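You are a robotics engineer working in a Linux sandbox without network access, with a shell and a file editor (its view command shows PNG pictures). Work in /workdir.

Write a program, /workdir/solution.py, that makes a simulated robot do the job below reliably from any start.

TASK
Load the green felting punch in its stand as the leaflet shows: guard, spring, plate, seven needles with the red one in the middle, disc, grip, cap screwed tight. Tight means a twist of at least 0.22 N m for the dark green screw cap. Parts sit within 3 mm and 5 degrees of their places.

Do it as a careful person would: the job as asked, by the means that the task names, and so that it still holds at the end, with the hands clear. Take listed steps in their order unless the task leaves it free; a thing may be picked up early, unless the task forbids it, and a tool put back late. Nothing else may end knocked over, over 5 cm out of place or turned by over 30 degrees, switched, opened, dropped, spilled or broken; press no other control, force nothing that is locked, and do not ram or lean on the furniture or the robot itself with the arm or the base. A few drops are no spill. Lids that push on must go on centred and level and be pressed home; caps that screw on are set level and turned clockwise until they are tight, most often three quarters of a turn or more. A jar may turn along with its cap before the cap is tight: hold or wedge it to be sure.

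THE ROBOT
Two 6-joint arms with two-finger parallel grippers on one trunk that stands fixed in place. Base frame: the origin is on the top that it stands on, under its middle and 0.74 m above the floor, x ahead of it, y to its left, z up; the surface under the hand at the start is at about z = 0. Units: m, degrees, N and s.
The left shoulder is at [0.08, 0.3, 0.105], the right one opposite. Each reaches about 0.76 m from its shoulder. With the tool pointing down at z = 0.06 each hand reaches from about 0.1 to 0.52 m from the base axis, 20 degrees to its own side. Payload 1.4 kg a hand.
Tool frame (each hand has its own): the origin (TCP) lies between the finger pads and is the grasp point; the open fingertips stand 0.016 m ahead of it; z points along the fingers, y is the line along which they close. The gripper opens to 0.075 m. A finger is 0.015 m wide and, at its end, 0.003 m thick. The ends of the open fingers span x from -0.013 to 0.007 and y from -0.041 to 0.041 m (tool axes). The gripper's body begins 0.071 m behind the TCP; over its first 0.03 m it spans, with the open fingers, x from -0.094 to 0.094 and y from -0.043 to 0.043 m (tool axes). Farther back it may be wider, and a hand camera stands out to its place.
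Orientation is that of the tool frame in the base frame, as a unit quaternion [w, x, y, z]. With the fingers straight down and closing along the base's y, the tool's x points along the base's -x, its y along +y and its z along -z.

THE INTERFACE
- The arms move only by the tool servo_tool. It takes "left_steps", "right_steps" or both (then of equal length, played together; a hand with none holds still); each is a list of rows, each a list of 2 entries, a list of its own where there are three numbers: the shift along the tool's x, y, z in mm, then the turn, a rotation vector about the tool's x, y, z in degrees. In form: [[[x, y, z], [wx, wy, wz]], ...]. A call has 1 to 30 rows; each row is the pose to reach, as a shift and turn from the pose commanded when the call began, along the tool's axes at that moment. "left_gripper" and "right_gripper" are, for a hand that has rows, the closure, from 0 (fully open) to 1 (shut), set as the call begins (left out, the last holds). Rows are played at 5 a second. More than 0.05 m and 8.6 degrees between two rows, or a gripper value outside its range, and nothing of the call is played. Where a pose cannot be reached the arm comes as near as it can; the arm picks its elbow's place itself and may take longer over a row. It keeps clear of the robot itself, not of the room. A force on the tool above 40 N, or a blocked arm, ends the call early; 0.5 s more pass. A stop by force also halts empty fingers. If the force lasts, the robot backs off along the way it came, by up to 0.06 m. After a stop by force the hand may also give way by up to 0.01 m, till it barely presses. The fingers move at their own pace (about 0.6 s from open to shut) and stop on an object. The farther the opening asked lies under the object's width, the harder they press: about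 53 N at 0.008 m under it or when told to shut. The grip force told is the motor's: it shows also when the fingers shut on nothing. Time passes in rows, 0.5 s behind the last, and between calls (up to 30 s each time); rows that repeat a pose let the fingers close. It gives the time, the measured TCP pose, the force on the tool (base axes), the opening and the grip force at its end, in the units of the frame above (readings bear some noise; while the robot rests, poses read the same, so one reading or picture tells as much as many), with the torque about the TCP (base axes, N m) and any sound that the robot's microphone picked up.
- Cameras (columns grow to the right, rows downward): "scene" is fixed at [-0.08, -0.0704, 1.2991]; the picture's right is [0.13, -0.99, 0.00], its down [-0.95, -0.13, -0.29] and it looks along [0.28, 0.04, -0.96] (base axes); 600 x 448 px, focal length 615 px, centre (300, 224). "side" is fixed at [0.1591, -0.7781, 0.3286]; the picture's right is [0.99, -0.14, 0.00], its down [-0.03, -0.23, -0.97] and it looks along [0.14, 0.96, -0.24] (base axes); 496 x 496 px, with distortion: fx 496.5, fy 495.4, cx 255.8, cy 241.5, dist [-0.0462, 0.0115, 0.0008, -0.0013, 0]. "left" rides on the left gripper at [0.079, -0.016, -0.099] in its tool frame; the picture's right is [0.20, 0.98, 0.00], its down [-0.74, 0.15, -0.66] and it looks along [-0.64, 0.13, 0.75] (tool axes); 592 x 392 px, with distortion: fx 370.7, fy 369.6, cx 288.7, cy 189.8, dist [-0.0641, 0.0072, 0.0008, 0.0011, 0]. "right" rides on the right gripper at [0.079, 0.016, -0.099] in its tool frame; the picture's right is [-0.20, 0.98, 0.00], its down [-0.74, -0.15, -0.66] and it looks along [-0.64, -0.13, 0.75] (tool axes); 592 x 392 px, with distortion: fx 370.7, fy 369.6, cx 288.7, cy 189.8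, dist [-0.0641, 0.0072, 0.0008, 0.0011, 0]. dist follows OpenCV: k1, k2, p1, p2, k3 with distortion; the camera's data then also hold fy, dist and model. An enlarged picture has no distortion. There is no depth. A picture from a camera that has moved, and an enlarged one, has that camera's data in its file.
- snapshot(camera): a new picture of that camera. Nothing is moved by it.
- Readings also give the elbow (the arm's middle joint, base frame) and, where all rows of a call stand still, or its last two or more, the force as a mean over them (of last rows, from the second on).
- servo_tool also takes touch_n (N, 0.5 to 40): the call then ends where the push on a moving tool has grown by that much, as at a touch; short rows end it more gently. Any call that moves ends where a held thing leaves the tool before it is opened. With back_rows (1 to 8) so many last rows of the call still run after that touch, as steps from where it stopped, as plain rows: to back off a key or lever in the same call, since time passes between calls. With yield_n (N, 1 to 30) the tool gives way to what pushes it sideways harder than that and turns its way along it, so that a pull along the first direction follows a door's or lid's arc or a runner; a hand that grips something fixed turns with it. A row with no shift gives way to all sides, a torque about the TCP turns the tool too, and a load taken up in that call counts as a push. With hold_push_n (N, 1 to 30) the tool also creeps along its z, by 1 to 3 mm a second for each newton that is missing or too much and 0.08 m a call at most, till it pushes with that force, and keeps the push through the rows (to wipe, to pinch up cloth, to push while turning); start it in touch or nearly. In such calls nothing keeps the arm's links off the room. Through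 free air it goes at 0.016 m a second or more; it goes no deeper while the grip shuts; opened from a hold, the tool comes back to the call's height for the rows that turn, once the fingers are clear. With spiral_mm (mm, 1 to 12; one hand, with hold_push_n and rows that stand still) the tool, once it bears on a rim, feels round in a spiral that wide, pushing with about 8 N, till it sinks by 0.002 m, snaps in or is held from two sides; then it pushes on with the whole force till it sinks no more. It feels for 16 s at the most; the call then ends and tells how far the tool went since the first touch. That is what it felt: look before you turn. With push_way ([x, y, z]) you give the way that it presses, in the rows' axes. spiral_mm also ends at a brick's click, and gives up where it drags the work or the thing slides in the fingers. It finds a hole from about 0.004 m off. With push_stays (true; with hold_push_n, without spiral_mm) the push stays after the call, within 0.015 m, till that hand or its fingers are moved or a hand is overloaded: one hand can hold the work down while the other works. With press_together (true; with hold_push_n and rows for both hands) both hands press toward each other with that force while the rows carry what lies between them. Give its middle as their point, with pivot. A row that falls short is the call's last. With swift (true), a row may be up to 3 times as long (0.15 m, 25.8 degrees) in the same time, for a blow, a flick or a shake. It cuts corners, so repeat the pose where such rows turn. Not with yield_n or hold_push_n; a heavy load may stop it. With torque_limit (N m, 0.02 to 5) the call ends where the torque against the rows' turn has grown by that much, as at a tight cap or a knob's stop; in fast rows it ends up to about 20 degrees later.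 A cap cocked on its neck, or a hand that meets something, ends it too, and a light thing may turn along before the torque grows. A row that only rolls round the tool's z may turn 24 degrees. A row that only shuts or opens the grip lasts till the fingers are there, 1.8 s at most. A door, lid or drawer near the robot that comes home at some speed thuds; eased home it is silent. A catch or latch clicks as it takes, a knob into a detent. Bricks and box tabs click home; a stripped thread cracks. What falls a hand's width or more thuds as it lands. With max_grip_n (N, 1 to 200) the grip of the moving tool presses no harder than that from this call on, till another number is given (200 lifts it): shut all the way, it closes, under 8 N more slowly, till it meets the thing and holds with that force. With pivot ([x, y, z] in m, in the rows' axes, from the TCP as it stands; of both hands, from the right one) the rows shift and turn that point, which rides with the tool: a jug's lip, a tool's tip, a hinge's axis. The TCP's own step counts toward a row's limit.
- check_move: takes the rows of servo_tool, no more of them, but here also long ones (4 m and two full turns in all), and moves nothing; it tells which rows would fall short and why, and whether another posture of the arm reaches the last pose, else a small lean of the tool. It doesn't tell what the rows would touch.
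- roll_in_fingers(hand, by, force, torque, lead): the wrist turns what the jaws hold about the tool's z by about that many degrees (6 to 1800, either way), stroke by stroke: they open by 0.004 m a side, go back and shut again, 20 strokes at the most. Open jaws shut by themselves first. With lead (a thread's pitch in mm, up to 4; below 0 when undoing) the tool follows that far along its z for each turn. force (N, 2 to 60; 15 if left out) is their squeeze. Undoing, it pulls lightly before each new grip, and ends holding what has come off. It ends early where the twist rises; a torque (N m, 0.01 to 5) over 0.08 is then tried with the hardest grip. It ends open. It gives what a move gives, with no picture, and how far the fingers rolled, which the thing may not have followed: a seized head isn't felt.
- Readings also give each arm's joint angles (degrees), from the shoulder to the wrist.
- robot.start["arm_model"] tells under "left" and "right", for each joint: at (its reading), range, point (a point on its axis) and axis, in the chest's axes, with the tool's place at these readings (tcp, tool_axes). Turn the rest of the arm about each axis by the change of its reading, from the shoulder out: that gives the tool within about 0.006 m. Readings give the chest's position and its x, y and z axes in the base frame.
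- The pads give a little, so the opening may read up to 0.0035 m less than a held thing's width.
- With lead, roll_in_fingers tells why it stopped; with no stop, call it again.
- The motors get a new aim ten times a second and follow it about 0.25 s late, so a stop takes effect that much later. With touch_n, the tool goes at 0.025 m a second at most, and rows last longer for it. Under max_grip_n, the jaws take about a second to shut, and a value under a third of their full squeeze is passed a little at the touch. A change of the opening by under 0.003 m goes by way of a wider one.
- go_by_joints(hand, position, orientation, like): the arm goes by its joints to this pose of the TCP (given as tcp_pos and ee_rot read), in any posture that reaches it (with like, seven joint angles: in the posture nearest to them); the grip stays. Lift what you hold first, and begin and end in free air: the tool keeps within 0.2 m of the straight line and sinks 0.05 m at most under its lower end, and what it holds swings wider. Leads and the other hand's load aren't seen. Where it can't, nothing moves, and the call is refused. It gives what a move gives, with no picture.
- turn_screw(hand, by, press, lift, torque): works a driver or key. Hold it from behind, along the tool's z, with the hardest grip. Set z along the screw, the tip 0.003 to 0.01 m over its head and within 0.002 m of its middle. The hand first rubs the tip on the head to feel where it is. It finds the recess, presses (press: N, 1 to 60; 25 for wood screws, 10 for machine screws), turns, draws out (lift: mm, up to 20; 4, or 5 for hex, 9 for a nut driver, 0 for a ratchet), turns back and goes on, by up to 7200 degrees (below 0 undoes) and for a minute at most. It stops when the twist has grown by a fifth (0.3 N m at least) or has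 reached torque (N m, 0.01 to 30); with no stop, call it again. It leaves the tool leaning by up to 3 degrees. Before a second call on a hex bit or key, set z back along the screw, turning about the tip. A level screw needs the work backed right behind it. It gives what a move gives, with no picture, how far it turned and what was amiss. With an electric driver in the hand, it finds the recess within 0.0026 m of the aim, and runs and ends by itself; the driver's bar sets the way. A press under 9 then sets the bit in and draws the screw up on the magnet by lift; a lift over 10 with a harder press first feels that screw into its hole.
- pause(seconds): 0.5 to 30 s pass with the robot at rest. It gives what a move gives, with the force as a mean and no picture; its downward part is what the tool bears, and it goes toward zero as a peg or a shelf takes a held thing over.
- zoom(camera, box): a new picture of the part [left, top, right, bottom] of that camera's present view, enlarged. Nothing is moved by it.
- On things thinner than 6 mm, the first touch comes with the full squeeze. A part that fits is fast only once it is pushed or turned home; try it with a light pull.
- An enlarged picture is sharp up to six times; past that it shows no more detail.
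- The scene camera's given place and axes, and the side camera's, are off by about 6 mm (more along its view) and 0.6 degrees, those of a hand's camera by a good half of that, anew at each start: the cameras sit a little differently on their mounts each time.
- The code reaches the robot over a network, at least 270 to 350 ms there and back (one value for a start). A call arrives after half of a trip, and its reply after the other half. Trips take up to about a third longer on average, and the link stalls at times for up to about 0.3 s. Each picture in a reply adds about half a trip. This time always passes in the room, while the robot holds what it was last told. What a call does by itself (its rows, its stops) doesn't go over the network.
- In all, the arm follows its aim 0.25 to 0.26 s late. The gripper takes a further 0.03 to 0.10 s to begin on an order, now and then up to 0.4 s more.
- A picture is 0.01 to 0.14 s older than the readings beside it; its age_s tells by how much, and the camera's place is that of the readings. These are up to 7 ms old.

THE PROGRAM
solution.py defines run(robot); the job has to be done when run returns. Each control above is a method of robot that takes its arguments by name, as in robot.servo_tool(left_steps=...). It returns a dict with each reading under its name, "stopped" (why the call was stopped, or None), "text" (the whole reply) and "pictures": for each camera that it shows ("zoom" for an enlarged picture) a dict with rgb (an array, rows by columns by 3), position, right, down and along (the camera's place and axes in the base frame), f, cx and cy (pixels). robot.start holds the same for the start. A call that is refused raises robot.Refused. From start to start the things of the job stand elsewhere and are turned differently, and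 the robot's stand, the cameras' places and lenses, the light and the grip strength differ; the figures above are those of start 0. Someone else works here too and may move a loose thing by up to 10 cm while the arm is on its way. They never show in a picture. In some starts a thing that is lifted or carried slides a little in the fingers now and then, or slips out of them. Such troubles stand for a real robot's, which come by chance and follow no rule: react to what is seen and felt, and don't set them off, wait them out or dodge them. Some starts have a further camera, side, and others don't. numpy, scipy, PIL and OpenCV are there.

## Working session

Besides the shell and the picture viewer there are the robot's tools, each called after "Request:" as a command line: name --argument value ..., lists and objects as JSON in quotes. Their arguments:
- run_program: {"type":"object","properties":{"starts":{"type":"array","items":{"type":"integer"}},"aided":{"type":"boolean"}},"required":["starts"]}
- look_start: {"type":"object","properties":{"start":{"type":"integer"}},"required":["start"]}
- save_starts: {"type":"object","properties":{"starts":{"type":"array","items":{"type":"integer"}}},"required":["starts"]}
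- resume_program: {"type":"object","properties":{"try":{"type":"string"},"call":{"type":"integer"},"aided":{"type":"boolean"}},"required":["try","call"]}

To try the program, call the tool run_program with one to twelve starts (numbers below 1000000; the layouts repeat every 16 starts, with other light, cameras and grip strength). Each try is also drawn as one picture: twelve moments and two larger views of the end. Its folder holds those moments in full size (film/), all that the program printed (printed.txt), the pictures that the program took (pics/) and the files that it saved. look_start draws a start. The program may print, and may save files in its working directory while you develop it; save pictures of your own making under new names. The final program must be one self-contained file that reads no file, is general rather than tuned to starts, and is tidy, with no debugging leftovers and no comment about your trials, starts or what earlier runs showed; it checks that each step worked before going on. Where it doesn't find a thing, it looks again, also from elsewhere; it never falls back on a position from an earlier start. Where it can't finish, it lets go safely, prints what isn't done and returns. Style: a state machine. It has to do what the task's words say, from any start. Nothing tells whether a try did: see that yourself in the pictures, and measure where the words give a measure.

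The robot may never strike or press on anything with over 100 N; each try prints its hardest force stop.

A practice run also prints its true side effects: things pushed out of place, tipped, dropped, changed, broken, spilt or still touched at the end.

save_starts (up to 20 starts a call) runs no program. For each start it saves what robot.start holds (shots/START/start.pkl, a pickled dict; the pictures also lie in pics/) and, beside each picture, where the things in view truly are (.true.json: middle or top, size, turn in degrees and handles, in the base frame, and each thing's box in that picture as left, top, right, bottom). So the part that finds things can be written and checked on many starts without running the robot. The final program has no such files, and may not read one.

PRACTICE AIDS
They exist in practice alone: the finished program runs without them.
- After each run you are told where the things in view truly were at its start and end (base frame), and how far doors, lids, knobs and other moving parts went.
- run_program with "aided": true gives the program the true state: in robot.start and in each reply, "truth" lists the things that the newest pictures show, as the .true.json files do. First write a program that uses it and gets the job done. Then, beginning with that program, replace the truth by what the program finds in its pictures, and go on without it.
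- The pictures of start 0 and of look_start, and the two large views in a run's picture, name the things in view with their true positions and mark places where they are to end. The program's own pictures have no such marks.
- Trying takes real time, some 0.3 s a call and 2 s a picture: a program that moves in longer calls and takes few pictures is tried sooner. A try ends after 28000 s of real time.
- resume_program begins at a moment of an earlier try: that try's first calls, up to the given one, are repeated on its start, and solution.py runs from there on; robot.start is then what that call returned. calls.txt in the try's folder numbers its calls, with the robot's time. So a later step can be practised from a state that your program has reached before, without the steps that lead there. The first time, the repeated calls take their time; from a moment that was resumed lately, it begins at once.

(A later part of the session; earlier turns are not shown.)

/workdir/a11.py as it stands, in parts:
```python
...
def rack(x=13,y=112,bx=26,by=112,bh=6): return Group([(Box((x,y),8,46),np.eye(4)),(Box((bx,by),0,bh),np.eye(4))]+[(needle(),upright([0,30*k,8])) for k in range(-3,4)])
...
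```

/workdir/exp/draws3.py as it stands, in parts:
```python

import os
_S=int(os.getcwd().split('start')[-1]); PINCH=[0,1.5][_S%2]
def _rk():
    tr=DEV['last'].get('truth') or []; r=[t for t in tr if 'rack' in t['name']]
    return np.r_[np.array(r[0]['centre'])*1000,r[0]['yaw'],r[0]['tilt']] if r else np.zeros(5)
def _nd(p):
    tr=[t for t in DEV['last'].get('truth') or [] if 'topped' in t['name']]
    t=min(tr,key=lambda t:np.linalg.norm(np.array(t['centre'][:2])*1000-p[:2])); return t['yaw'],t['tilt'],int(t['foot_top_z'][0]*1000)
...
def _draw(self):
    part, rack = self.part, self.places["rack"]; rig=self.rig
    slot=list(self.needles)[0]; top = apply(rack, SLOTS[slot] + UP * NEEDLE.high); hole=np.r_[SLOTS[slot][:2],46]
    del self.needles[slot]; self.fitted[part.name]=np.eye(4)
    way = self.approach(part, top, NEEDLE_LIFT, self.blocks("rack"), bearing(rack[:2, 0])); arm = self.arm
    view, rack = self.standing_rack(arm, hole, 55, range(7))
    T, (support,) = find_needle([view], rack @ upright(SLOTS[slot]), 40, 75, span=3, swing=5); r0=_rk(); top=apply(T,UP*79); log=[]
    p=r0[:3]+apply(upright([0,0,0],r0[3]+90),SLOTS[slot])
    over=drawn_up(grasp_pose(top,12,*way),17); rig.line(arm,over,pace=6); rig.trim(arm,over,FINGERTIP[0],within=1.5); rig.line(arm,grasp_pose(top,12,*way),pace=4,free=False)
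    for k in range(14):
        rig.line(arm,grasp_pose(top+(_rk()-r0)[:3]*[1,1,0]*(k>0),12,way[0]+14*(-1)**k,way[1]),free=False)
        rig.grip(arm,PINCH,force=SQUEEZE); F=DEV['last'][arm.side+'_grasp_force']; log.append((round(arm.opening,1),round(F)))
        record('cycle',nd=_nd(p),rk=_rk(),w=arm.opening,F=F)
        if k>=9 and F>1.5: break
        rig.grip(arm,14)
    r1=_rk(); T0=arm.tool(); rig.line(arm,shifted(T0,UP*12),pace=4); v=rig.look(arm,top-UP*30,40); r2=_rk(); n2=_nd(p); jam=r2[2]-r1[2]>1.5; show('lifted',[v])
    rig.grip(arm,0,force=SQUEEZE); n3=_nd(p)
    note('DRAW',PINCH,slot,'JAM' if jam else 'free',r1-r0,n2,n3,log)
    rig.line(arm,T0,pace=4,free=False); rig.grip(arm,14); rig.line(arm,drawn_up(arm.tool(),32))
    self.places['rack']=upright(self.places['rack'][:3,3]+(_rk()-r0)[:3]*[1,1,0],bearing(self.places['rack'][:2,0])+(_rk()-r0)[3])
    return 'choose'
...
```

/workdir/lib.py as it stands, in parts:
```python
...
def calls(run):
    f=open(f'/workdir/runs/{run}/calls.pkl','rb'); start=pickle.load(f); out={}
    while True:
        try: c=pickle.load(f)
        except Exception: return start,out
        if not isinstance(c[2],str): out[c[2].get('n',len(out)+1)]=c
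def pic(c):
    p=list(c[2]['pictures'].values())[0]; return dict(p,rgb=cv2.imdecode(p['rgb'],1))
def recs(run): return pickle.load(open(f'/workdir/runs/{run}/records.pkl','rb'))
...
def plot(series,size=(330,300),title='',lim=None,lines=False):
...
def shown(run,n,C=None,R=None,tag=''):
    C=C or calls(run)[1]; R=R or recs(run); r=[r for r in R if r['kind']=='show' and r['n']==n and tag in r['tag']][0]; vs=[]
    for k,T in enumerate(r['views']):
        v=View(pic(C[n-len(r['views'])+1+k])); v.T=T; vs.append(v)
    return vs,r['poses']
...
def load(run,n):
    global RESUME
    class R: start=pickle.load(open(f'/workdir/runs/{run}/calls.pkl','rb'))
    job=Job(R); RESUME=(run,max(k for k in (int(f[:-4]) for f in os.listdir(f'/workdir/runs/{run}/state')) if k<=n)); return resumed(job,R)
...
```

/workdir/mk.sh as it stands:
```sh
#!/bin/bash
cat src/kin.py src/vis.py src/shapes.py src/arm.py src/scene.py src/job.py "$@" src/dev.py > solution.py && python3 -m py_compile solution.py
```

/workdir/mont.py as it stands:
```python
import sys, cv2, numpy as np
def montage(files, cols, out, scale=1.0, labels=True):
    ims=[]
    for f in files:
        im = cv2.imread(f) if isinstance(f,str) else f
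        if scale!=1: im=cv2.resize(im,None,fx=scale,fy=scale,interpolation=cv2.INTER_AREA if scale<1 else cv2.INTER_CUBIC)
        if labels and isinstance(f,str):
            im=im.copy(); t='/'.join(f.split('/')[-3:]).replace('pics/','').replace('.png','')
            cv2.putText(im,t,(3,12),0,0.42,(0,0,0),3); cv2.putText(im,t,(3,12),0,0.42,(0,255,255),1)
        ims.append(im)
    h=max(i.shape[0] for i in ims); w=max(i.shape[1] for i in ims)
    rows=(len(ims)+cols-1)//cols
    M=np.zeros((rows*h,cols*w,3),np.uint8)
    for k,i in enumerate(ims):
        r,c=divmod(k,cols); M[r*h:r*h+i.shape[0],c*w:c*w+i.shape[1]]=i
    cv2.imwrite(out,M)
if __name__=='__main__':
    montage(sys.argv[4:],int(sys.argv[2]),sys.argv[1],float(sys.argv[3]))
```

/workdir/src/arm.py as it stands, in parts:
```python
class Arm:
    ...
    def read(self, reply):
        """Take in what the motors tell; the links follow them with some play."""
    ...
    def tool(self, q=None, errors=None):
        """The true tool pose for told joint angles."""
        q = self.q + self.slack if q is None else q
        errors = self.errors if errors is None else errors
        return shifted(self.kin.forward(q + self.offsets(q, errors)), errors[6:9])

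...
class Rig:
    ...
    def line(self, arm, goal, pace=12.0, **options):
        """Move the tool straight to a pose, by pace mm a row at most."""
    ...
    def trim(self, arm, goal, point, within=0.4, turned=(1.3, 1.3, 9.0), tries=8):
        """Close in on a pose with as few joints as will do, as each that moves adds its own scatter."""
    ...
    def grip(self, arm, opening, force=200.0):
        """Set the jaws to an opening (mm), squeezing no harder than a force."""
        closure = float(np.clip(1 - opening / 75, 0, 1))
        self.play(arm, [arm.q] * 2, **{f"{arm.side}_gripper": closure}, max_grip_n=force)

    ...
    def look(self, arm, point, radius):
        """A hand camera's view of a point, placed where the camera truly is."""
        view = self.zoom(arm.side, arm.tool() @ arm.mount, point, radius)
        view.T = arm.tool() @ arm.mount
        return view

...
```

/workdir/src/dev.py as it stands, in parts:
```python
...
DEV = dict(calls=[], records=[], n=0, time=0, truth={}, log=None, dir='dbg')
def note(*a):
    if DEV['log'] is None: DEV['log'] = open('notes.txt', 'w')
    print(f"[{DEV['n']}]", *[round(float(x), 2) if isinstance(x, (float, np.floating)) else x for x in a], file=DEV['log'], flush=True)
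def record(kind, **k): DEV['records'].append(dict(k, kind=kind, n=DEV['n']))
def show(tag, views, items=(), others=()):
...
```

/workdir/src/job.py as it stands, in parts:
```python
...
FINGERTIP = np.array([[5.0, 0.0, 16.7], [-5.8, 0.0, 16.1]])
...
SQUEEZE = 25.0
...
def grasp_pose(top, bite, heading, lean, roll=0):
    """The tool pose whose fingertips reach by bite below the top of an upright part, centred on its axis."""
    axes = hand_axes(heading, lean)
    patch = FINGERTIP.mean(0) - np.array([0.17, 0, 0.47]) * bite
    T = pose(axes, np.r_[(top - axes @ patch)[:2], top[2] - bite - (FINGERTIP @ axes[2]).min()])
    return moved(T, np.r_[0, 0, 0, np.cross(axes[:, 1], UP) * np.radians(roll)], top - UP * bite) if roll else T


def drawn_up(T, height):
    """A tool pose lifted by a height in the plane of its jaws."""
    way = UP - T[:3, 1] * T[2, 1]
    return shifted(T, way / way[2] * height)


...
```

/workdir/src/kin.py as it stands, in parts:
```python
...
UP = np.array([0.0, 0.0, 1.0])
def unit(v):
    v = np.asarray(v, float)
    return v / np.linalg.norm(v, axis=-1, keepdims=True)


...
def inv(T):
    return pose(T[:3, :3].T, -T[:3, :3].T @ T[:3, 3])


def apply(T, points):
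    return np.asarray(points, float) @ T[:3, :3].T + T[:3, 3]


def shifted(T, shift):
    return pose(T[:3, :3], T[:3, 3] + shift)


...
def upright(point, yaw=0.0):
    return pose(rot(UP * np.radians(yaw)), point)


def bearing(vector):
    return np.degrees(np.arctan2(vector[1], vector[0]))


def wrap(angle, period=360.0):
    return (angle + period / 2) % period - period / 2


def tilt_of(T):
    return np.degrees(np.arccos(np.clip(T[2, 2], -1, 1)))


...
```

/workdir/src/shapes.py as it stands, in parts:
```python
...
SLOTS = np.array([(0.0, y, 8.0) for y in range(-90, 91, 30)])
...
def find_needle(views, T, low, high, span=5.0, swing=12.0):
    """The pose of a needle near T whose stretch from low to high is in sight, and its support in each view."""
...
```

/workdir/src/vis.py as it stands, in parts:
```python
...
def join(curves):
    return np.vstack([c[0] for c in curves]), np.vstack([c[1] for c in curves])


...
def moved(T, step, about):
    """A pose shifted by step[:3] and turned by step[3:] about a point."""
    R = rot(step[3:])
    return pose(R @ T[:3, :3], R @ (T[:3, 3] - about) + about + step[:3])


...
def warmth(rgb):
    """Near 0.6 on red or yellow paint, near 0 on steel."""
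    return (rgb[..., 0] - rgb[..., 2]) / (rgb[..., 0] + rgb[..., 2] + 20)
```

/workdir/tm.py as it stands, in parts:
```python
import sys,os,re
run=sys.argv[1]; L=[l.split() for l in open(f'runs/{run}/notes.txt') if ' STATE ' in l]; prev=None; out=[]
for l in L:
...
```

View /workdir/v/m.png

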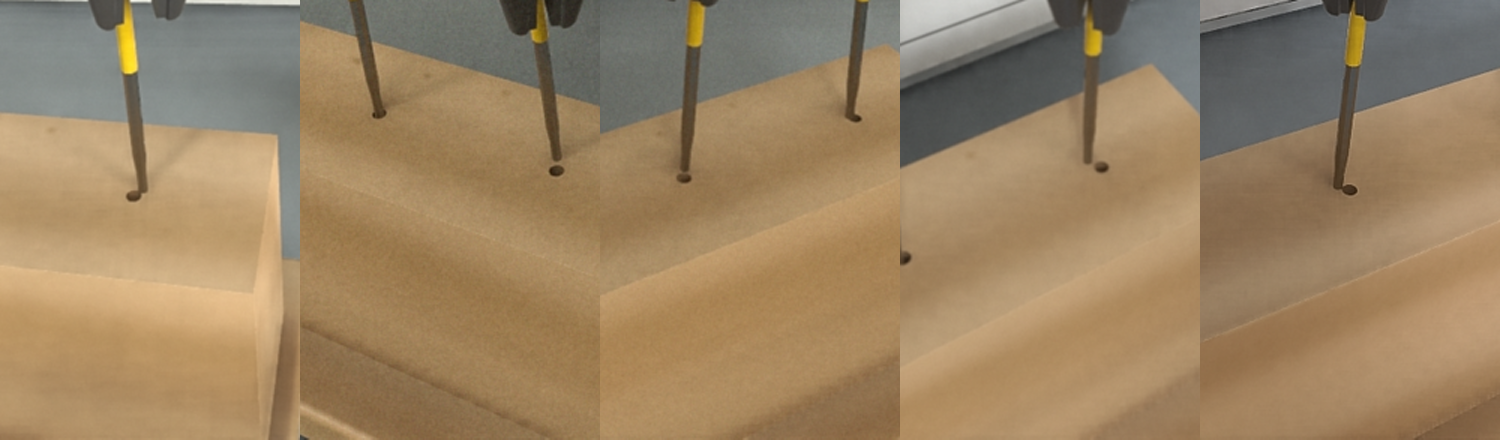

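```bash
cd /workdir && python3 - <<'E'
s=open('exp/draws3.py').read()
i=s.index('    for k in range(14):'); j=s.index("    self.places['rack']=upright")
s=s[:i]+'''    for kind in np.random.default_rng(_S*10+slot).permutation(8):
        d=_rk()-r0; now=apply(upright(rack[:3,3]+d[:3]*[1,1,0],bearing(rack[:2,0])+d[3]),apply(inv(rack),top))
        rig.trim(arm,grasp_pose(now,12,*way),FINGERTIP[0],within=1.0,turned=(2.5,2.5,9),tries=3)
        rig.grip(arm,0,force=SQUEEZE); T0=arm.tool(); f=np.r_[np.cos(np.radians(way[0])),np.sin(np.radians(way[0])),0]; l=np.cross(UP,f); z=np.zeros(3); a=np.radians(5); ra=_rk()
        name,step=[('fwd',np.r_[f*7,z]),('back',np.r_[-f*7,z]),('left',np.r_[l*7,z]),('right',np.r_[-l*7,z]),('tipfwd',np.r_[z,-l*a]),('tipback',np.r_[z,l*a]),('tipleft',np.r_[z,f*a]),('tipright',np.r_[z,-f*a])][kind]
        rig.line(arm,moved(T0,step,now-UP*6),pace=3,free=False); r1=_rk(); v=rig.look(arm,now-UP*38,25); show('pushed',[v])
        rig.line(arm,shifted(arm.tool(),UP*11),pace=4,free=False); r2=_rk(); n2=_nd(p); jam=r2[2]-ra[2]>2.5
        note('DRAW',name,slot,'JAM' if jam else 'free',r1-ra,r2-r1,n2,arm.opening,way,wrap(way[0]-bearing(rack[:2,0]),180))
        if jam: show('lifted',[rig.look(arm,now-UP*38,25)])
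        rig.line(arm,T0,pace=4,free=False); rig.grip(arm,14)
        if jam: break
    rig.line(arm,drawn_up(arm.tool(),32))
'''+s[j:]
open('exp/draws4.py','w').write(s)
E
./mk.sh exp/draws4.py
```

```text
(no output)
```

Request:
run_program --starts '[33,37,40,44]' --aided true

```text
start 33: the program ran to its end; ended at 487 s after 351 calls; force stops 0; side effects: none; picture: runs/022_start33/film.png
truly, at the start (base frame, m): clear guard tube middle [0.138, -0.154, 0.018], turned -65.0 degrees; guard spring middle [0.267, 0.175, 0.012], turned -53.0 degrees; white needle plate middle [0.204, 0.316, 0.013], turned -54.0 degrees; red topped needle middle [0.393, 0.207, 0.047], turned 11.0 degrees; yellow topped needle middle [0.399, 0.178, 0.047], turned 11.0 degrees; yellow topped needle middle [0.371, 0.325, 0.047], turned 11.0 degrees; yellow topped needle middle [0.376, 0.296, 0.047], turned 11.0 degrees; yellow topped needle middle [0.382, 0.266, 0.047], turned 11.0 degrees; yellow topped needle middle [0.388, 0.237, 0.047], turned 11.0 degrees; black pressure disc middle [0.286, -0.114, 0.007], turned -72.0 degrees; orange grip ring middle [0.37, -0.115, 0.01], turned -105.0 degrees; dark green screw cap middle [0.133, 0.028, 0.022], turned 114.0 degrees; beech needle rack middle [0.385, 0.236, 0.023], turned -79.0 degrees; folded teal t-shirt middle [0.293, -0.324, 0.03], turned -89.0 degrees; folded teal t-shirt middle [0.299, -0.319, 0.01], turned -91.0 degrees; mended teal t-shirt middle [0.549, -0.317, 0.033], its own corners (two of the hem, then the upper outer ends) [[0.451, -0.343, 0.002], [0.542, -0.355, 0.002], [0.622, -0.384, 0.003], [0.508, -0.248, 0.003]], the middle of its top edge [0.651, -0.283, 0.009], 22% lying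 open
truly, at the end (base frame, m): clear guard tube middle [0.138, -0.154, 0.018], turned -65.0 degrees; guard spring middle [0.17, 0.281, 0.012], turned 0.0 degrees; white needle plate middle [0.204, 0.316, 0.013], turned -54.0 degrees; red topped needle middle [0.282, 0.262, 0.048], turned -90.0 degrees; yellow topped needle middle [0.255, 0.249, 0.048], turned -82.0 degrees; yellow topped needle middle [0.392, 0.314, 0.047], turned -40.0 degrees; yellow topped needle middle [0.365, 0.303, 0.047], turned 13.0 degrees; yellow topped needle middle [0.336, 0.288, 0.048], turned -100.0 degrees; yellow topped needle middle [0.309, 0.275, 0.048], turned -74.0 degrees; black pressure disc middle [0.286, -0.114, 0.007], turned -72.0 degrees; orange grip ring middle [0.37, -0.115, 0.01], turned -105.0 degrees; dark green screw cap middle [0.133, 0.028, 0.022], turned 114.0 degrees; beech needle rack middle [0.309, 0.276, 0.023], turned -154.0 degrees; folded teal t-shirt middle [0.293, -0.324, 0.03], turned -89.0 degrees; folded teal t-shirt middle [0.299, -0.319, 0.01], turned -91.0 degrees; punch leaflet middle [0.555, 0.101, 0.133], turned -92.0 degrees
Not done: disc, grip, cap, tightening the cap

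start 37: the program ran to its end; ended at 574 s after 411 calls; force stops 0; side effects: none; picture: runs/022_start37/film.png
truly, at the start (base frame, m): clear guard tube middle [0.396, -0.073, 0.018], turned 10.0 degrees; guard spring middle [0.232, 0.099, 0.012], turned -87.0 degrees; white needle plate middle [0.228, 0.226, 0.013], turned 178.0 degrees; red topped needle middle [0.356, 0.054, 0.047], turned 4.0 degrees; yellow topped needle middle [0.358, 0.024, 0.047], turned 4.0 degrees; yellow topped needle middle [0.361, -0.006, 0.047], turned 4.0 degrees; yellow topped needle middle [0.347, 0.174, 0.047], turned 4.0 degrees; yellow topped needle middle [0.349, 0.144, 0.047], turned 4.0 degrees; yellow topped needle middle [0.351, 0.114, 0.047], turned 4.0 degrees; yellow topped needle middle [0.354, 0.084, 0.047], turned 4.0 degrees; black pressure disc middle [0.25, -0.192, 0.007], turned -113.0 degrees; orange grip ring middle [0.173, -0.169, 0.01], turned -146.0 degrees; dark green screw cap middle [0.099, -0.081, 0.022], turned 102.0 degrees; folded teal t-shirt middle [0.293, -0.424, 0.03], turned -89.0 degrees; folded teal t-shirt middle [0.299, -0.419, 0.01], turned -91.0 degrees; mended teal t-shirt middle [0.549, -0.417, 0.033], its own corners (two of the hem, then the upper outer ends) [[0.451, -0.443, 0.002], [0.542, -0.455, 0.002], [0.622, -0.484, 0.003], [0.508, -0.348, 0.003]], the middle of its top edge [0.651, -0.383, 0.009], 22% lying open
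truly, at the end (base frame, m): clear guard tube middle [0.396, -0.073, 0.018], turned 10.0 degrees; guard spring middle [0.232, 0.099, 0.012], turned -87.0 degrees; white needle plate middle [0.228, 0.226, 0.013], turned 178.0 degrees; red topped needle middle [0.337, 0.072, 0.048], turned -15.0 degrees; yellow topped needle middle [0.346, 0.047, 0.048], turned 53.0 degrees; yellow topped needle middle [0.358, 0.019, 0.047], turned 59.0 degrees; yellow topped needle middle [0.294, 0.184, 0.047], turned -8.0 degrees; yellow topped needle middle [0.302, 0.157, 0.048], turned 80.0 degrees; yellow topped needle middle [0.316, 0.128, 0.047], turned -21.0 degrees; yellow topped needle middle [0.326, 0.103, 0.047], turned 45.0 degrees; black pressure disc middle [0.25, -0.192, 0.007], turned -113.0 degrees; orange grip ring middle [0.173, -0.169, 0.01], turned -146.0 degrees; dark green screw cap middle [0.099, -0.081, 0.022], turned 102.0 degrees; beech needle rack middle [0.324, 0.101, 0.023], turned -69.0 degrees; folded teal t-shirt middle [0.293, -0.424, 0.03], turned -89.0 degrees; folded teal t-shirt middle [0.299, -0.419, 0.01], turned -91.0 degrees
Not done: disc, grip, cap, tightening the cap

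start 40: the program ran to its end; ended at 621 s after 432 calls; force stops 0; side effects: none; picture: runs/022_start40/film.png
truly, at the start (base frame, m): clear guard tube middle [0.158, -0.126, 0.018], turned 1.0 degrees; guard spring middle [0.245, 0.095, 0.012], turned 167.0 degrees; white needle plate middle [0.181, 0.246, 0.013], turned 12.0 degrees; yellow topped needle middle [0.339, 0.067, 0.047], turned -21.0 degrees; yellow topped needle middle [0.404, 0.234, 0.047], turned -21.0 degrees; yellow topped needle middle [0.393, 0.206, 0.047], turned -21.0 degrees; yellow topped needle middle [0.382, 0.178, 0.047], turned -21.0 degrees; black pressure disc middle [0.383, -0.007, 0.007], turned -50.0 degrees; orange grip ring middle [0.389, -0.122, 0.01], turned -158.0 degrees; dark green screw cap middle [0.194, -0.02, 0.022], turned -178.0 degrees; beech needle rack middle [0.369, 0.151, 0.023], turned -111.0 degrees; folded teal t-shirt middle [0.293, -0.424, 0.03], turned -89.0 degrees; folded teal t-shirt middle [0.299, -0.419, 0.01], turned -91.0 degrees; mended teal t-shirt middle [0.549, -0.417, 0.033], its own corners (two of the hem, then the upper outer ends) [[0.451, -0.443, 0.002], [0.542, -0.455, 0.002], [0.622, -0.484, 0.003], [0.508, -0.348, 0.003]], the middle of its top edge [0.651, -0.383, 0.009], 22% lying open; green punch barrel middle [0.265, -0.08, 0.07], turned -90.0 degrees; punch leaflet middle [0.566, 0.003, 0.133], turned -88.0 degrees
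truly, at the end (base frame, m): clear guard tube middle [0.158, -0.126, 0.018], turned 1.0 degrees; guard spring middle [0.244, 0.094, 0.012], turned 168.0 degrees; white needle plate middle [0.172, 0.246, 0.013], turned 12.0 degrees; yellow topped needle middle [0.296, 0.086, 0.048], turned 23.0 degrees; yellow topped needle middle [0.223, 0.249, 0.047], turned -3.0 degrees; yellow topped needle middle [0.235, 0.224, 0.048], turned 129.0 degrees; yellow topped needle middle [0.246, 0.195, 0.048], turned -10.0 degrees; black pressure disc middle [0.383, -0.007, 0.007], turned -50.0 degrees; orange grip ring middle [0.389, -0.122, 0.01], turned -158.0 degrees; dark green screw cap middle [0.194, -0.02, 0.022], turned -178.0 degrees; beech needle rack middle [0.258, 0.168, 0.023], turned -66.0 degrees; folded teal t-shirt middle [0.293, -0.424, 0.03], turned -89.0 degrees; folded teal t-shirt middle [0.299, -0.419, 0.01], turned -91.0 degrees; green punch barrel middle [0.265, -0.08, 0.07], turned -90.0 degrees; mended teal t-shirt middle [0.549, -0.417, 0.033], its own corners (two of the hem, then the upper outer ends) [[0.451, -0.443, 0.002], [0.542, -0.455, 0.002], [0.622, -0.484, 0.003], [0.508, -0.348, 0.003]], the middle of its top edge [0.651, -0.383, 0.009], 22% lying open; punch leaflet middle [0.566, 0.003, 0.133], turned -88.0 degrees
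Not done: disc, grip, cap, tightening the cap

start 44: the program ran to its end; ended at 557 s after 385 calls; force stops 0; side effects: none; picture: runs/022_start44/film.png
truly, at the start (base frame, m): clear guard tube middle [0.133, 0.03, 0.018], turned -136.0 degrees; guard spring middle [0.218, 0.035, 0.012], turned -109.0 degrees; white needle plate middle [0.222, 0.232, 0.013], turned 106.0 degrees; red topped needle middle [0.329, 0.117, 0.047], turned -1.0 degrees; yellow topped needle middle [0.331, 0.237, 0.047], turned -1.0 degrees; yellow topped needle middle [0.331, 0.207, 0.047], turned -1.0 degrees; yellow topped needle middle [0.33, 0.177, 0.047], turned -1.0 degrees; yellow topped needle middle [0.329, 0.147, 0.047], turned -1.0 degrees; black pressure disc middle [0.262, -0.237, 0.007], turned 169.0 degrees; orange grip ring middle [0.135, -0.069, 0.01], turned -108.0 degrees; dark green screw cap middle [0.179, -0.156, 0.022], turned -77.0 degrees; beech needle rack middle [0.327, 0.147, 0.023], turned -91.0 degrees; folded teal t-shirt middle [0.293, -0.424, 0.03], turned -89.0 degrees; folded teal t-shirt middle [0.299, -0.419, 0.01], turned -91.0 degrees; mended teal t-shirt middle [0.549, -0.417, 0.033], its own corners (two of the hem, then the upper outer ends) [[0.451, -0.443, 0.002], [0.542, -0.455, 0.002], [0.622, -0.484, 0.003], [0.508, -0.348, 0.003]], the middle of its top edge [0.651, -0.383, 0.009], 22% lying open; green punch barrel middle [0.265, -0.08, 0.07], turned -90.0 degrees
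truly, at the end (base frame, m): clear guard tube middle [0.133, 0.03, 0.018], turned -136.0 degrees; guard spring middle [0.218, 0.035, 0.012], turned -109.0 degrees; white needle plate middle [0.179, 0.223, 0.013], turned 126.0 degrees; red topped needle middle [0.281, 0.14, 0.047], turned -3.0 degrees; yellow topped needle middle [0.224, 0.247, 0.048], turned 7.0 degrees; yellow topped needle middle [0.238, 0.219, 0.048], turned -4.0 degrees; yellow topped needle middle [0.253, 0.195, 0.048], turned 116.0 degrees; yellow topped needle middle [0.268, 0.165, 0.048], turned -43.0 degrees; black pressure disc middle [0.262, -0.237, 0.007], turned 169.0 degrees; orange grip ring middle [0.135, -0.069, 0.01], turned -108.0 degrees; dark green screw cap middle [0.179, -0.156, 0.022], turned -77.0 degrees; beech needle rack middle [0.265, 0.166, 0.023], turned -62.0 degrees; folded teal t-shirt middle [0.293, -0.424, 0.03], turned -89.0 degrees; folded teal t-shirt middle [0.299, -0.419, 0.01], turned -91.0 degrees; green punch barrel middle [0.265, -0.08, 0.07], turned -90.0 degrees; mended teal t-shirt middle [0.549, -0.417, 0.033], its own corners (two of the hem, then the upper outer ends) [[0.451, -0.443, 0.002], [0.542, -0.455, 0.002], [0.622, -0.484, 0.003], [0.508, -0.348, 0.003]], the middle of its top edge [0.651, -0.383, 0.009], 22% lying open
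Not done: disc, grip, cap, tightening the cap
```

```bash
cd /workdir; cat runs/022_*/notes.txt | grep DRAW | awk '{print $3,$5}' | sort | uniq -c | tr '\n' ';'; echo; grep "DRAW.*JAM\|TROUBLE" runs/022_*/notes.txt | sed -E 's/ +/ /g; s/, /,/g; s/runs.022_start//; s/.notes.txt//' | cut -c1-150
```

```text
      3 back JAM;     15 back free;     17 fwd free;      3 left JAM;     13 left free;      2 right JAM;     17 right free;     15 tipback free;      3 tipfwd JAM;     14 tipfwd free;      5 tipleft JAM;     19 tipleft free;      7 tipright JAM;     12 tipright free;
33:[96] DRAW tipleft 0 JAM [ 5. -1. 0. -2. 0.] [ 6. 0. 7. -6. 1.] (-21.0,3,15) 1.2 (-20,20,0) -30.51
33:[250] DRAW tipleft 3 JAM [ 1. -1. 1. -1. 1.] [-3. 1. 2. 2. 0.] (-12.0,4,16) 0.8 (-10,20,0) -8.41
33:[294] DRAW tipleft 4 JAM [ 0. -1. 0. 0. 0.] [-2. 2. 6. 1. 3.] (-19.0,3,15) 1.2 (-10,20,0) -7.97
33:[310] DRAW tipright 5 JAM [0. 1. 1. 1. 1.] [-40. 13. 6. -37. 1.] (1.0,3,15) 0.8 (0,20,0) 2.59
33:[347] DRAW left 6 JAM [0. 0. 0. 0. 0.] [ 4. -3. 7. 3. 1.] (-40.0,1,17) 1.2 (-40,20,0) 36.41
37:[120] DRAW tipright 0 JAM [0. 0. 1. 0. 1.] [ 0. -2. 3. 0. 1.] (45.0,5,17) 0.8 (40,20,0) 35.33
37:[150] DRAW tipright 1 JAM [0. 0. 0. 0. 0.] [-1. -5. 6. -1. 3.] (35.0,3,17) 1.2 (40,20,0) 34.16
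37:[279] DRAW tipfwd 3 JAM [-1. 0. 0. 0. 1.] [-7. 5. 4. -2. 0.] (-31.0,2,11) 1.2 (-30,25,0) -32.81
37:[320] DRAW right 4 JAM [-1. 0. 0. 0. 0.] [-5. 5. 3. 6. 2.] (-30.0,1,12) 0.8 (-30,25,0) -31.12
37:[350] DRAW tipright 5 JAM [1. 1. 1. 1. 1.] [-10. 5. 2. 1. 2.] (-17.0,4,11) 1.2 (-20,25,0) -31.78
37:[407] DRAW tipright 6 JAM [-2. 1. 0. -1. 0.] [-7. 7. 3. 2. 2.] (-7.0,4,13) 1.2 (-10,25,0) -30.0
40:[89] DRAW tipleft 0 JAM [ 1. 0. 0. -1. 0.] [ 12. -9. 4. -14. 2.] (-45.0,2,14) 1.3 (-40,25,0) -18.67
40:[149] DRAW tipright 1 JAM [ 1. 0. 1. -1. 2.] [-2. -1. 5. -1. 2.] (-39.0,3,17) 1.2 (-40,25,0) -5.79
40:[215] DRAW back 2 JAM [-6. 1. 0. 2. 0.] [-5. 3. 8. 1. 1.] (-15.0,2,15) 0.9 (-10,25,0) -37.63
40:[266] DRAW right 3 JAM [-1. -2. 0. -1. 0.] [-7. 5. 5. 1. 2.] (65.0,2,12) 1.0 (0,25,0) -32.9
40:[376] DRAW back 5 JAM [-11. -2. 0. -5. 0.] [-15. 1. 3. -6. 1.] (6.0,3,13) 1.1 (0,25,0) -31.95
40:[428] DRAW tipfwd 6 JAM [1. 1. 1. 1. 1.] [-9. 5. 2. 1. 1.] (-4.0,1,14) 0.8 (0,25,0) -21.34
44:[89] DRAW tipleft 0 JAM [-1. -3. 0. 0. 0.] [-5. 1. 7. 1. 1.] (-32.0,2,17) 1.0 (-30,25,0) -28.95
44:[154] DRAW left 1 JAM [2. 2. 0. 1. 0.] [-5. 1. 7. 1. 1.] (-34.0,2,15) 1.0 (-30,25,0) -31.54
44:[177] DRAW tipfwd 2 JAM [0. 1. 1. 1. 2.] [-4. 3. 6. -1. -1.] (-10.0,1,15) 1.0 (-10,25,0) -28.52
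44:[200] DRAW left 3 JAM [ 3. 5. -1. 1. 0.] [-7. 4. 6. 0. 1.] (-22.0,1,14) 0.8 (-20,25,0) -38.4
44:[265] DRAW back 4 JAM [-4. 1. 0. -1. 0.] [-8. 4. 6. -1. 1.] (-3.0,1,15) 1.3 (-10,25,0) -29.01
44:[381] DRAW tipright 6 JAM [0. 1. 2. 0. 1.] [ 4. 10. 1. 10. 2.] (7.0,5,13) 1.0 (0,25,0) -16.12
```

```bash
cd /workdir && cat > t.py <<'E'
from lib import *
A=[];B=[]
for s in (33,37,40,44):
    run=f'022_start{s}'; st,C=calls(run); R=[r for r in recs(run) if r['kind']=='show']; names=[l.split()[2] for l in open(f'runs/{run}/notes.txt') if 'JAM' in l]
    for i,r in enumerate(R):
        if r['tag']=='lifted':
            nm=names.pop(0)
            for L,x in ((A,R[i-1]),(B,r)):
                im=pic(C[x['n']])['rgb'][::-1,::-1]; g=im.astype(np.float32).mean(2); d=cv2.medianBlur(im,31).mean(2)-cv2.GaussianBlur(g,(0,0),2); d[:100]=0; d[:,:200]=0; d[:,392:]=0
                w=warmth(cv2.medianBlur(im,41).astype(float))>.1; m=((d>18)&w).astype(np.uint8); n,lab,stt,_=cv2.connectedComponentsWithStats(m); k=1+stt[1:,4].argmax() if n>1 else 0
                ys,xs=np.nonzero(lab==k); u=(float(xs[ys.argmax()]),float(ys.max()-18))
                c=cv2.resize(cv2.getRectSubPix(im[:,:,::-1].copy(),(50,70),u),None,fx=2,fy=2,interpolation=cv2.INTER_CUBIC); cv2.putText(c,nm,(2,12),0,.45,(0,0,200)); L.append(c)
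A+=[A[0]*0]; B+=[B[0]*0]
cv2.imwrite('v/m.png',np.vstack([np.hstack(A[:12]),np.hstack(B[:12]),np.hstack(A[12:24]),np.hstack(B[12:24])]))
E
python3 t.py
```

```text
(no output)
```

View /workdir/v/m.png

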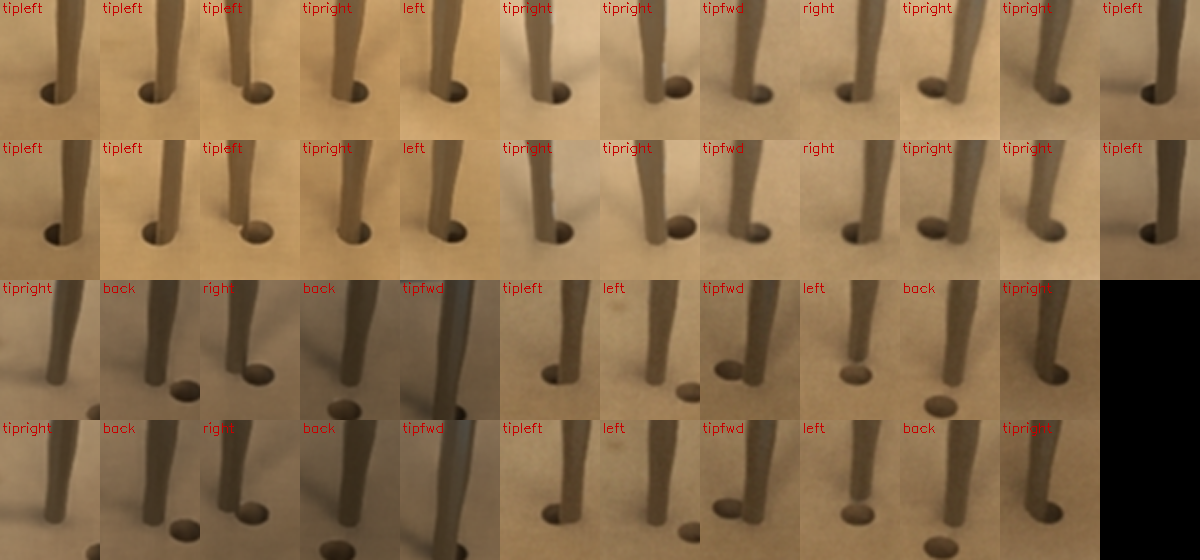

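```bash
cd /workdir && cat > t.py <<'E'
from lib import *
for s,n,k in [(44,154,1),(44,200,3),(44,265,4),(40,149,1),(40,215,2),(40,376,5),(40,266,3),(33,294,4)]:
    run=f'022_start{s}'; st,C=calls(run); out=[]
    for m in range(n-14,n):
        if C[m][0]!='servo_tool': continue
        r=C[m][2]; tr=r.get('truth'); rk=[t for t in tr if 'rack' in t['name']][0]; T=upright(np.array(rk['centre'])*1000,rk['yaw']+90)
        nd=sorted([t for t in tr if 'topped' in t['name']],key=lambda t:np.linalg.norm(np.array(t['centre'][:2])*1000-apply(T,SLOTS[k])[:2]))[0]
        g=[v for a,v in C[m][1].items() if 'gripper' in a]; c=np.array(nd['centre'])*1000-2*np.r_[np.cos(np.radians(nd['yaw'])),np.sin(np.radians(nd['yaw'])),0]; d=apply(inv(T),c)-SLOTS[k]
        out.append(('' if not g else 'C' if g[0]>.9 else 'o')+f"{d[0]:.1f},{d[1]:.1f}y{nd['yaw']:.0f}t{nd['tilt']}z{nd['foot_top_z'][0]*1000:.0f}/{r['left_tcp_pos'][2]*1000:.0f}")
    print(s,n,' '.join(out))
print(nd)
E
python3 t.py
```

```text
44 154 -2.2,0.2y-36t4z17/104 -0.3,-0.4y-34t2z8/94 o-0.3,-0.4y-34t2z8/94 -0.3,-0.4y-34t2z8/94 C-0.0,0.5y-34t1z8/94 -1.0,0.8y-34t4z9/94 -2.0,1.1y-33t3z16/102 -0.0,0.5y-34t2z9/95 o-1.3,-0.1y-34t2z8/95 -1.3,-0.1y-34t2z8/94 C2.2,0.9y-35t3z8/94 1.4,1.8y-34t3z8/93
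44 200 -0.7,0.6y18t1z8/108 -0.7,0.6y18t1z8/91 C-0.6,0.9y-21t2z8/91 -0.9,-0.0y-20t2z9/91 -1.6,1.2y-20t2z18/101 -0.6,0.9y-20t2z10/92 o-0.6,0.9y-20t2z8/92 -0.6,0.9y-20t2z8/89 C2.0,-0.9y-23t2z9/89 1.0,-0.6y-22t2z9/89
44 265 -0.5,0.7y-9t0z10/92 o0.7,1.3y-8t2z8/92 0.7,1.3y-8t2z8/90 0.7,1.3y-8t2z8/92 C-0.9,-0.4y-6t0z8/92 -0.9,-0.4y-7t1z8/92 -0.9,-0.4y-7t1z19/103 -0.6,0.6y-7t1z8/92 o-0.6,0.6y-7t2z8/92 -0.6,0.6y-7t2z8/91 C2.0,-1.4y-1t1z8/91 2.4,-1.6y-3t1z8/92
40 149 o-2.0,-0.8y-41t2z8/95 -2.0,-0.8y-41t2z8/95 C-1.4,-1.4y-47t3z8/95 -1.4,-1.4y-48t4z9/96 -3.0,-0.2y-47t6z15/103 -0.8,-0.3y-46t3z11/97 o0.6,0.2y-46t2z8/97 0.6,0.2y-46t2z8/93 0.6,0.2y-46t2z8/94 0.6,0.2y-46t2z8/94 C3.3,-1.0y-38t5z8/95 5.7,-0.5y-38t2z9/95
40 215 -1.1,-0.0y-13t1z19/106 -1.1,-0.0y-13t1z9/95 o-1.6,-0.9y-13t2z8/95 -1.6,-0.9y-13t2z8/95 C0.3,0.4y-14t0z8/95 0.3,0.4y-14t0z8/95 -0.6,0.8y-13t0z20/107 -0.6,0.8y-13t1z10/96 o-1.1,-0.0y-13t2z8/96 -1.1,-0.0y-13t2z8/93 C0.8,1.3y-16t1z8/93 1.2,1.6y-15t1z8/93
40 376 0.7,-0.3y0t1z8/91 0.7,-0.3y0t1z8/92 0.7,-0.3y0t1z8/92 C1.5,-0.9y3t5z10/92 1.6,-0.9y1t5z9/91 2.9,-2.3y1t5z15/97 2.4,-0.7y1t4z10/92 o1.6,-0.1y0t5z9/92 1.6,-0.1y0t5z9/92 1.6,-0.1y0t5z9/92 C2.4,-0.9y6t4z9/92 2.5,-1.7y6t4z9/92
40 266 -0.8,0.6y-1t1z20/106 -0.5,-0.8y-2t1z9/94 o-1.3,-0.2y-2t2z8/94 -1.3,-0.2y-2t2z8/94 C0.1,0.1y-5t1z8/94 -0.5,-0.7y-5t1z8/94 0.4,-1.2y-5t1z19/105 0.1,0.1y-3t1z8/94 o-0.8,0.6y-3t2z8/94 -0.8,0.6y-3t2z8/94 C0.6,0.9y-2t3z9/94 1.1,1.7y-2t3z9/94
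33 294 -0.1,1.6y-14t2z17/104 -0.1,0.5y-13t1z8/95 o-0.1,0.5y-13t2z8/94 -0.1,0.5y-13t2z8/94 C-0.1,0.6y-14t2z8/94 -0.5,0.5y-14t0z8/94 -0.5,0.5y-14t0z17/104 0.5,-0.4y-14t1z8/94 o0.5,-0.4y-14t2z8/94 0.5,-0.4y-14t2z8/96 C1.5,0.7y-18t0z8/96 1.5,0.8y-19t0z8/96
{'name': 'yellow topped needle', 'centre': [0.372, 0.274, 0.048], 'size': [0.005, 0.002, 0.079], 'yaw': -19.0, 'tilt': 0, 'foot_top_z': [0.008, 0.087]}
```

```bash
cd /workdir && cat > t.py <<'E'
from lib import *
W={(33,294),(37,150),(37,350),(40,149),(40,215),(40,266),(40,376),(44,154),(44,177),(44,200),(44,265)}
rows=[]
for s in (33,37,40,44):
    run=f'022_start{s}'; st,C=calls(run); R=recs(run); j=load(run,80); rv={r['n']:r['poses'][0] for r in R if r['kind']=='show' and r['tag']=='rack'}; k=-2; last=None
    def rk(m): t=[t for t in C[m][2]['truth'] if 'rack' in t['name']][0]; return upright(np.array(t['centre'])*[1000,1000,0],t['yaw']+90)
    for m in sorted(C):
        if m in rv:
            k+=1; side=C[m][1]['camera']; arm=j.arms[side=='right']; off=apply(rv[m],SLOTS[k])-apply(rk(m),SLOTS[k]); first=1
        if C[m][0]!='servo_tool': continue
        g=[v for a,v in C[m][1].items() if 'gripper' in a]
        if g and g[0]>.9 and k>=0:
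            arm.read(C[m-1][2]); arm.slack*=0; T=arm.tool(); top=apply(rk(m-1),SLOTS[k]+UP*79)+off; f=unit(T[:3,2]*[1,1,0]); tip=apply(T,FINGERTIP)
            d=top-apply(T,FINGERTIP.mean(0)-np.array([.17,0,.47])*12)
            rows.append([d@f,apply(inv(T),top)[1],top[2]-tip[:,2].min(),np.degrees(T[2,1]),first,any((s,n) in W for n in range(m,m+5)),s,C[m][2][side+'_grasp_force']]); first=0
rows=np.array(rows); w=rows[:,5]>0; print(rows[w]); print(rows[~w].mean(0),rows[~w].std(0))
cv2.imwrite('v/m.png',np.hstack([plot([rows[~w][:,c],rows[w][:,c]],(420,380),t) for c,t in (([0,2],'fwd,bite'),([0,1],'fwd,lat'),([3,1],'roll,lat'))]))
E
python3 t.py
```

```text
Traceback (most recent call last):
  File "/workdir/t.py", line 9, in <module>
    k+=1; side=C[m][1]['camera']; arm=j.arms[side=='right']; off=apply(rv[m],SLOTS[k])-apply(rk(m),SLOTS[k]); first=1
                                      ^^^^^^
AttributeError: 'Job' object has no attribute 'arms'. Did you mean: 'arm'?
```

View /workdir/v/m.png

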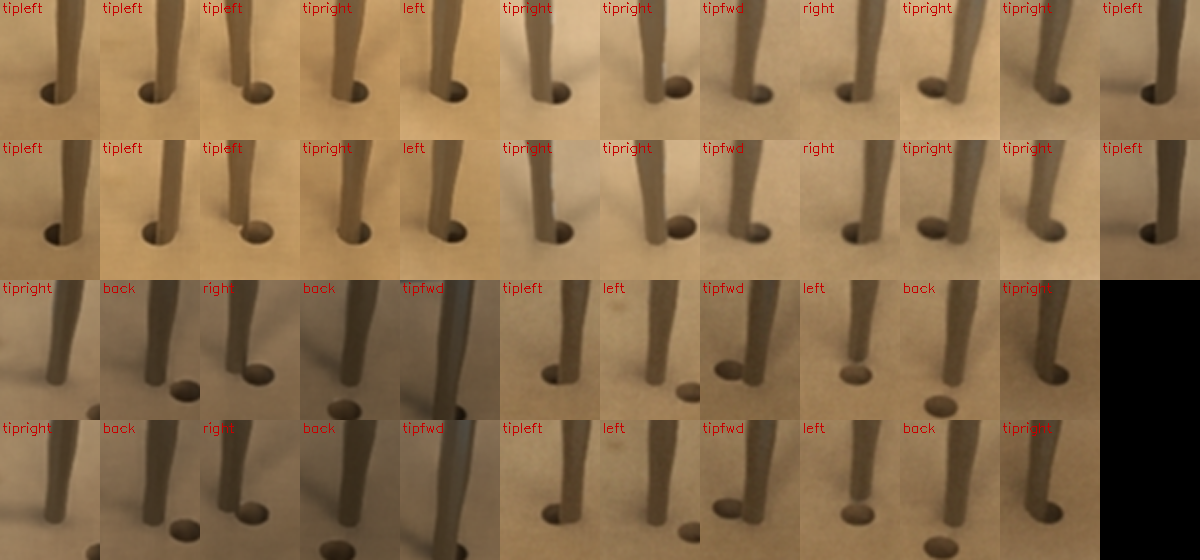

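```bash
cd /workdir && sed -i 's/j.arms\[/j.rig.arms[/' t.py && python3 t.py
```

```text
[[ 0.82 -1.5   9.59  1.78  0.    1.   33.   46.5 ]
 [-1.29  0.26 15.53  1.53  0.    1.   37.   44.1 ]
 [ 3.03  0.72 11.04 -0.48  0.    1.   37.   50.4 ]
 [ 0.86  0.12 11.79  4.33  0.    1.   40.   26.2 ]
 [-0.61  0.1  11.75  2.03  0.    1.   40.   50.8 ]
 [-1.29  0.04 11.96  1.1   0.    1.   40.   34.2 ]
 [ 2.8   0.77  8.68 -0.94  0.    1.   40.   50.8 ]
 [-0.29  0.14 11.22  2.31  0.    1.   44.   49.5 ]
 [ 0.11  0.43 11.87 -0.25  0.    1.   44.   51.3 ]
 [ 2.74  0.26 11.4   0.88  0.    1.   44.   52.8 ]
 [-1.85  1.37 13.47 -1.43  0.    1.   44.   53.5 ]]
[-0.26  0.32 12.34 -0.11  0.21  0.   38.53 44.99] [1.29 1.18 1.89 0.87 0.41 0.   3.87 8.47]
```

View /workdir/v/m.png

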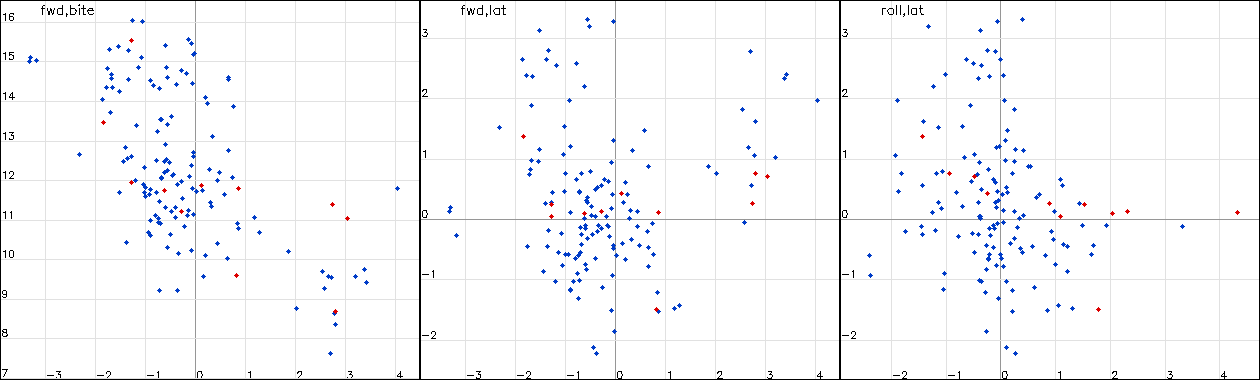

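```bash
cd /workdir && cat > t.py <<'E'
from lib import *
rows=[]
for d in sorted(glob.glob('runs/01[4789]_start*')):
    run=d[5:]; st,C=calls(run); R=recs(run); s=int(run.split('start')[1]); L=open(d+'/notes.txt').read().split('\n'); cnt=0
    for r in R:
        n=r['n']
        if r['kind']=='show' and r['tag']=='rack' and C[n-1][0] in('check_move',):
            ms=[m for m in range(n,n+16) if m in C and any('gripper' in a and v>.9 for a,v in C[m][1].items())]
            if not ms or ms[0]+3 not in C: continue
            m=ms[0]; j=load(run,n); side=C[n][1]['camera']; arm=j.rig.arms[side=='right']; v=shown(run,n,C,R,'rack')[0][0]; rack=r['poses'][0]
            for x in range(n-6,m):
                if 'left_tcp_pos' in C[x][2]: arm.read(C[x][2])
            T=arm.tool(); k=np.linalg.norm(apply(rack,SLOTS)[:,:2]-apply(T,FINGERTIP[0])[:2],axis=1).argmin()
            N,_=find_needle([v],rack@upright(SLOTS[k]),40,75,span=3,swing=5)
            zs=[t['centre'][2] for x in range(m,m+4) for t in C[x][2].get('truth') or [] if 'rack' in t['name']]
            top=apply(N,UP*79); f=unit(T[:3,2]*[1,1,0])
            rows.append([s,side=='right',k,np.degrees(T[2,1]),np.degrees(T[:3,1]@N[:3,2]),T[:3,1]@rack[:3,0],apply(inv(T),apply(N,UP*73))[1],top[2]-apply(T,FINGERTIP)[:,2].min(),180-tilt_of(T),max(zs,default=0)>.0245])
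rows=np.array(rows,float); w=rows[:,-1]>0; print(len(rows)); print(rows[w]); print(rows[~w].mean(0),rows[~w].std(0)); pickle.dump(rows,open('RL.pkl','wb'))
y=rows[:,4]-rows[:,3]; c=np.polyfit(rows[:,5],y,1); res=y-np.polyval(c,rows[:,5]); print(c,res.std())
print({(int(s),int(h)):round(res[(rows[:,0]==s)&(rows[:,1]==h)].mean(),1).item() for s,h in sorted(set(map(tuple,rows[:,:2])))})
E
python3 t.py
```

```text
224
[[34.    0.    6.    0.14  0.54  0.49  0.22 11.73 24.42  1.  ]
 [44.    0.    4.    0.63  0.43  0.33  0.07 12.68 24.73  1.  ]
 [50.    1.    0.    0.2   0.19 -0.55 -0.47 12.4  19.66  1.  ]
 [38.    0.    5.   -0.03 -0.03  0.1   0.19 11.54 20.19  1.  ]
 [35.    0.    0.    0.06  0.46  0.63 -1.33 11.37 25.2   1.  ]]
[44.17  0.08  2.82 -0.02  0.24  0.31  0.08 12.05 22.9   0.  ] [6.66 0.27 1.97 0.24 0.61 0.31 0.86 0.87 2.98 0.  ]
[ 1.   -0.05] 0.49361723879198044
{(34, 0): 0.2, (34, 1): 0.2, (35, 0): 0.4, (35, 1): 0.2, (37, 0): 0.3, (37, 1): 0.2, (38, 0): -0.2, (39, 0): 0.3, (40, 0): 0.6, (41, 0): 0.1, (42, 0): -0.8, (42, 1): -0.2, (43, 0): 0.6, (43, 1): 0.7, (44, 0): -0.2, (45, 0): -0.2, (46, 0): -0.1, (46, 1): -0.1, (47, 0): -0.2, (47, 1): -0.0, (48, 0): 0.1, (49, 0): -0.6, (50, 0): 0.0, (50, 1): 0.2, (56, 0): -0.1, (57, 0): -0.3, (59, 0): 0.2, (59, 1): 0.1}
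```

```bash
cd /workdir && python3 - <<'E'
s=open('exp/draws3.py').read()
i=s.index('    over=drawn_up'); j=s.index("    self.places['rack']=upright")
s=s[:i]+'''    name,bite,fwd,force,wide=[('base',12,0,25,12),('bite7',7,0,25,12),('slow',12,0,4,12),('deep',12,3.5,25,12),('bite20',20,0,25,12),('nolimit',12,0,200,12),('slow7deep',7,2,4,12)][(slot+STARTS.index(_S))%7]
    f=np.r_[np.cos(np.radians(way[0])),np.sin(np.radians(way[0])),0]
    over=drawn_up(grasp_pose(top+f*fwd,bite,*way),bite+5); rig.line(arm,over,pace=6); rig.trim(arm,over,FINGERTIP[0],within=1.5); rig.line(arm,grasp_pose(top+f*fwd,bite,*way),pace=4,free=False)
    def goal(roll):
        d=_rk()-r0; now=apply(upright(rack[:3,3]+d[:3]*[1,1,0],bearing(rack[:2,0])+d[3]),apply(inv(rack),top))
        return moved(grasp_pose(now+f*fwd,bite,*way),np.r_[0,0,0,f*np.radians(roll)],now-UP*bite/2)
    for k in range(12):
        if k%6==0: rig.trim(arm,goal([-1.8,1.8][k//6]),FINGERTIP[0],within=.8,turned=(1,1,9),tries=5); log.append(round(float(np.degrees(arm.tool()[2,1])),1))
        rig.grip(arm,0,force=force); record('cycle',nd=_nd(p),rk=_rk(),w=arm.opening,F=DEV['last'][arm.side+'_grasp_force'],name=name)
        rig.grip(arm,wide)
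    rig.trim(arm,goal(0),FINGERTIP[0],within=.8,turned=(1,1,9),tries=5); show('open',[rig.look(arm,top-UP*38,25)]); rig.grip(arm,0,force=force)
    r1=_rk(); T0=arm.tool(); rig.line(arm,shifted(T0,UP*10),pace=4); r2=_rk(); n2=_nd(p); jam=r2[2]-r1[2]>1.5
    note('DRAW',name,slot,'JAM' if jam else 'free',r1-r0,n2,arm.opening,log)
    rig.grip(arm,14); rig.line(arm,drawn_up(arm.tool(),30))
'''+s[j:]
s=s.replace('import os\n','import os\nSTARTS=[32,33,34,35,37,38,40,44,45,50]\n')
open('exp/draws5.py','w').write(s)
E
./mk.sh exp/draws5.py
```

```text
(no output)
```

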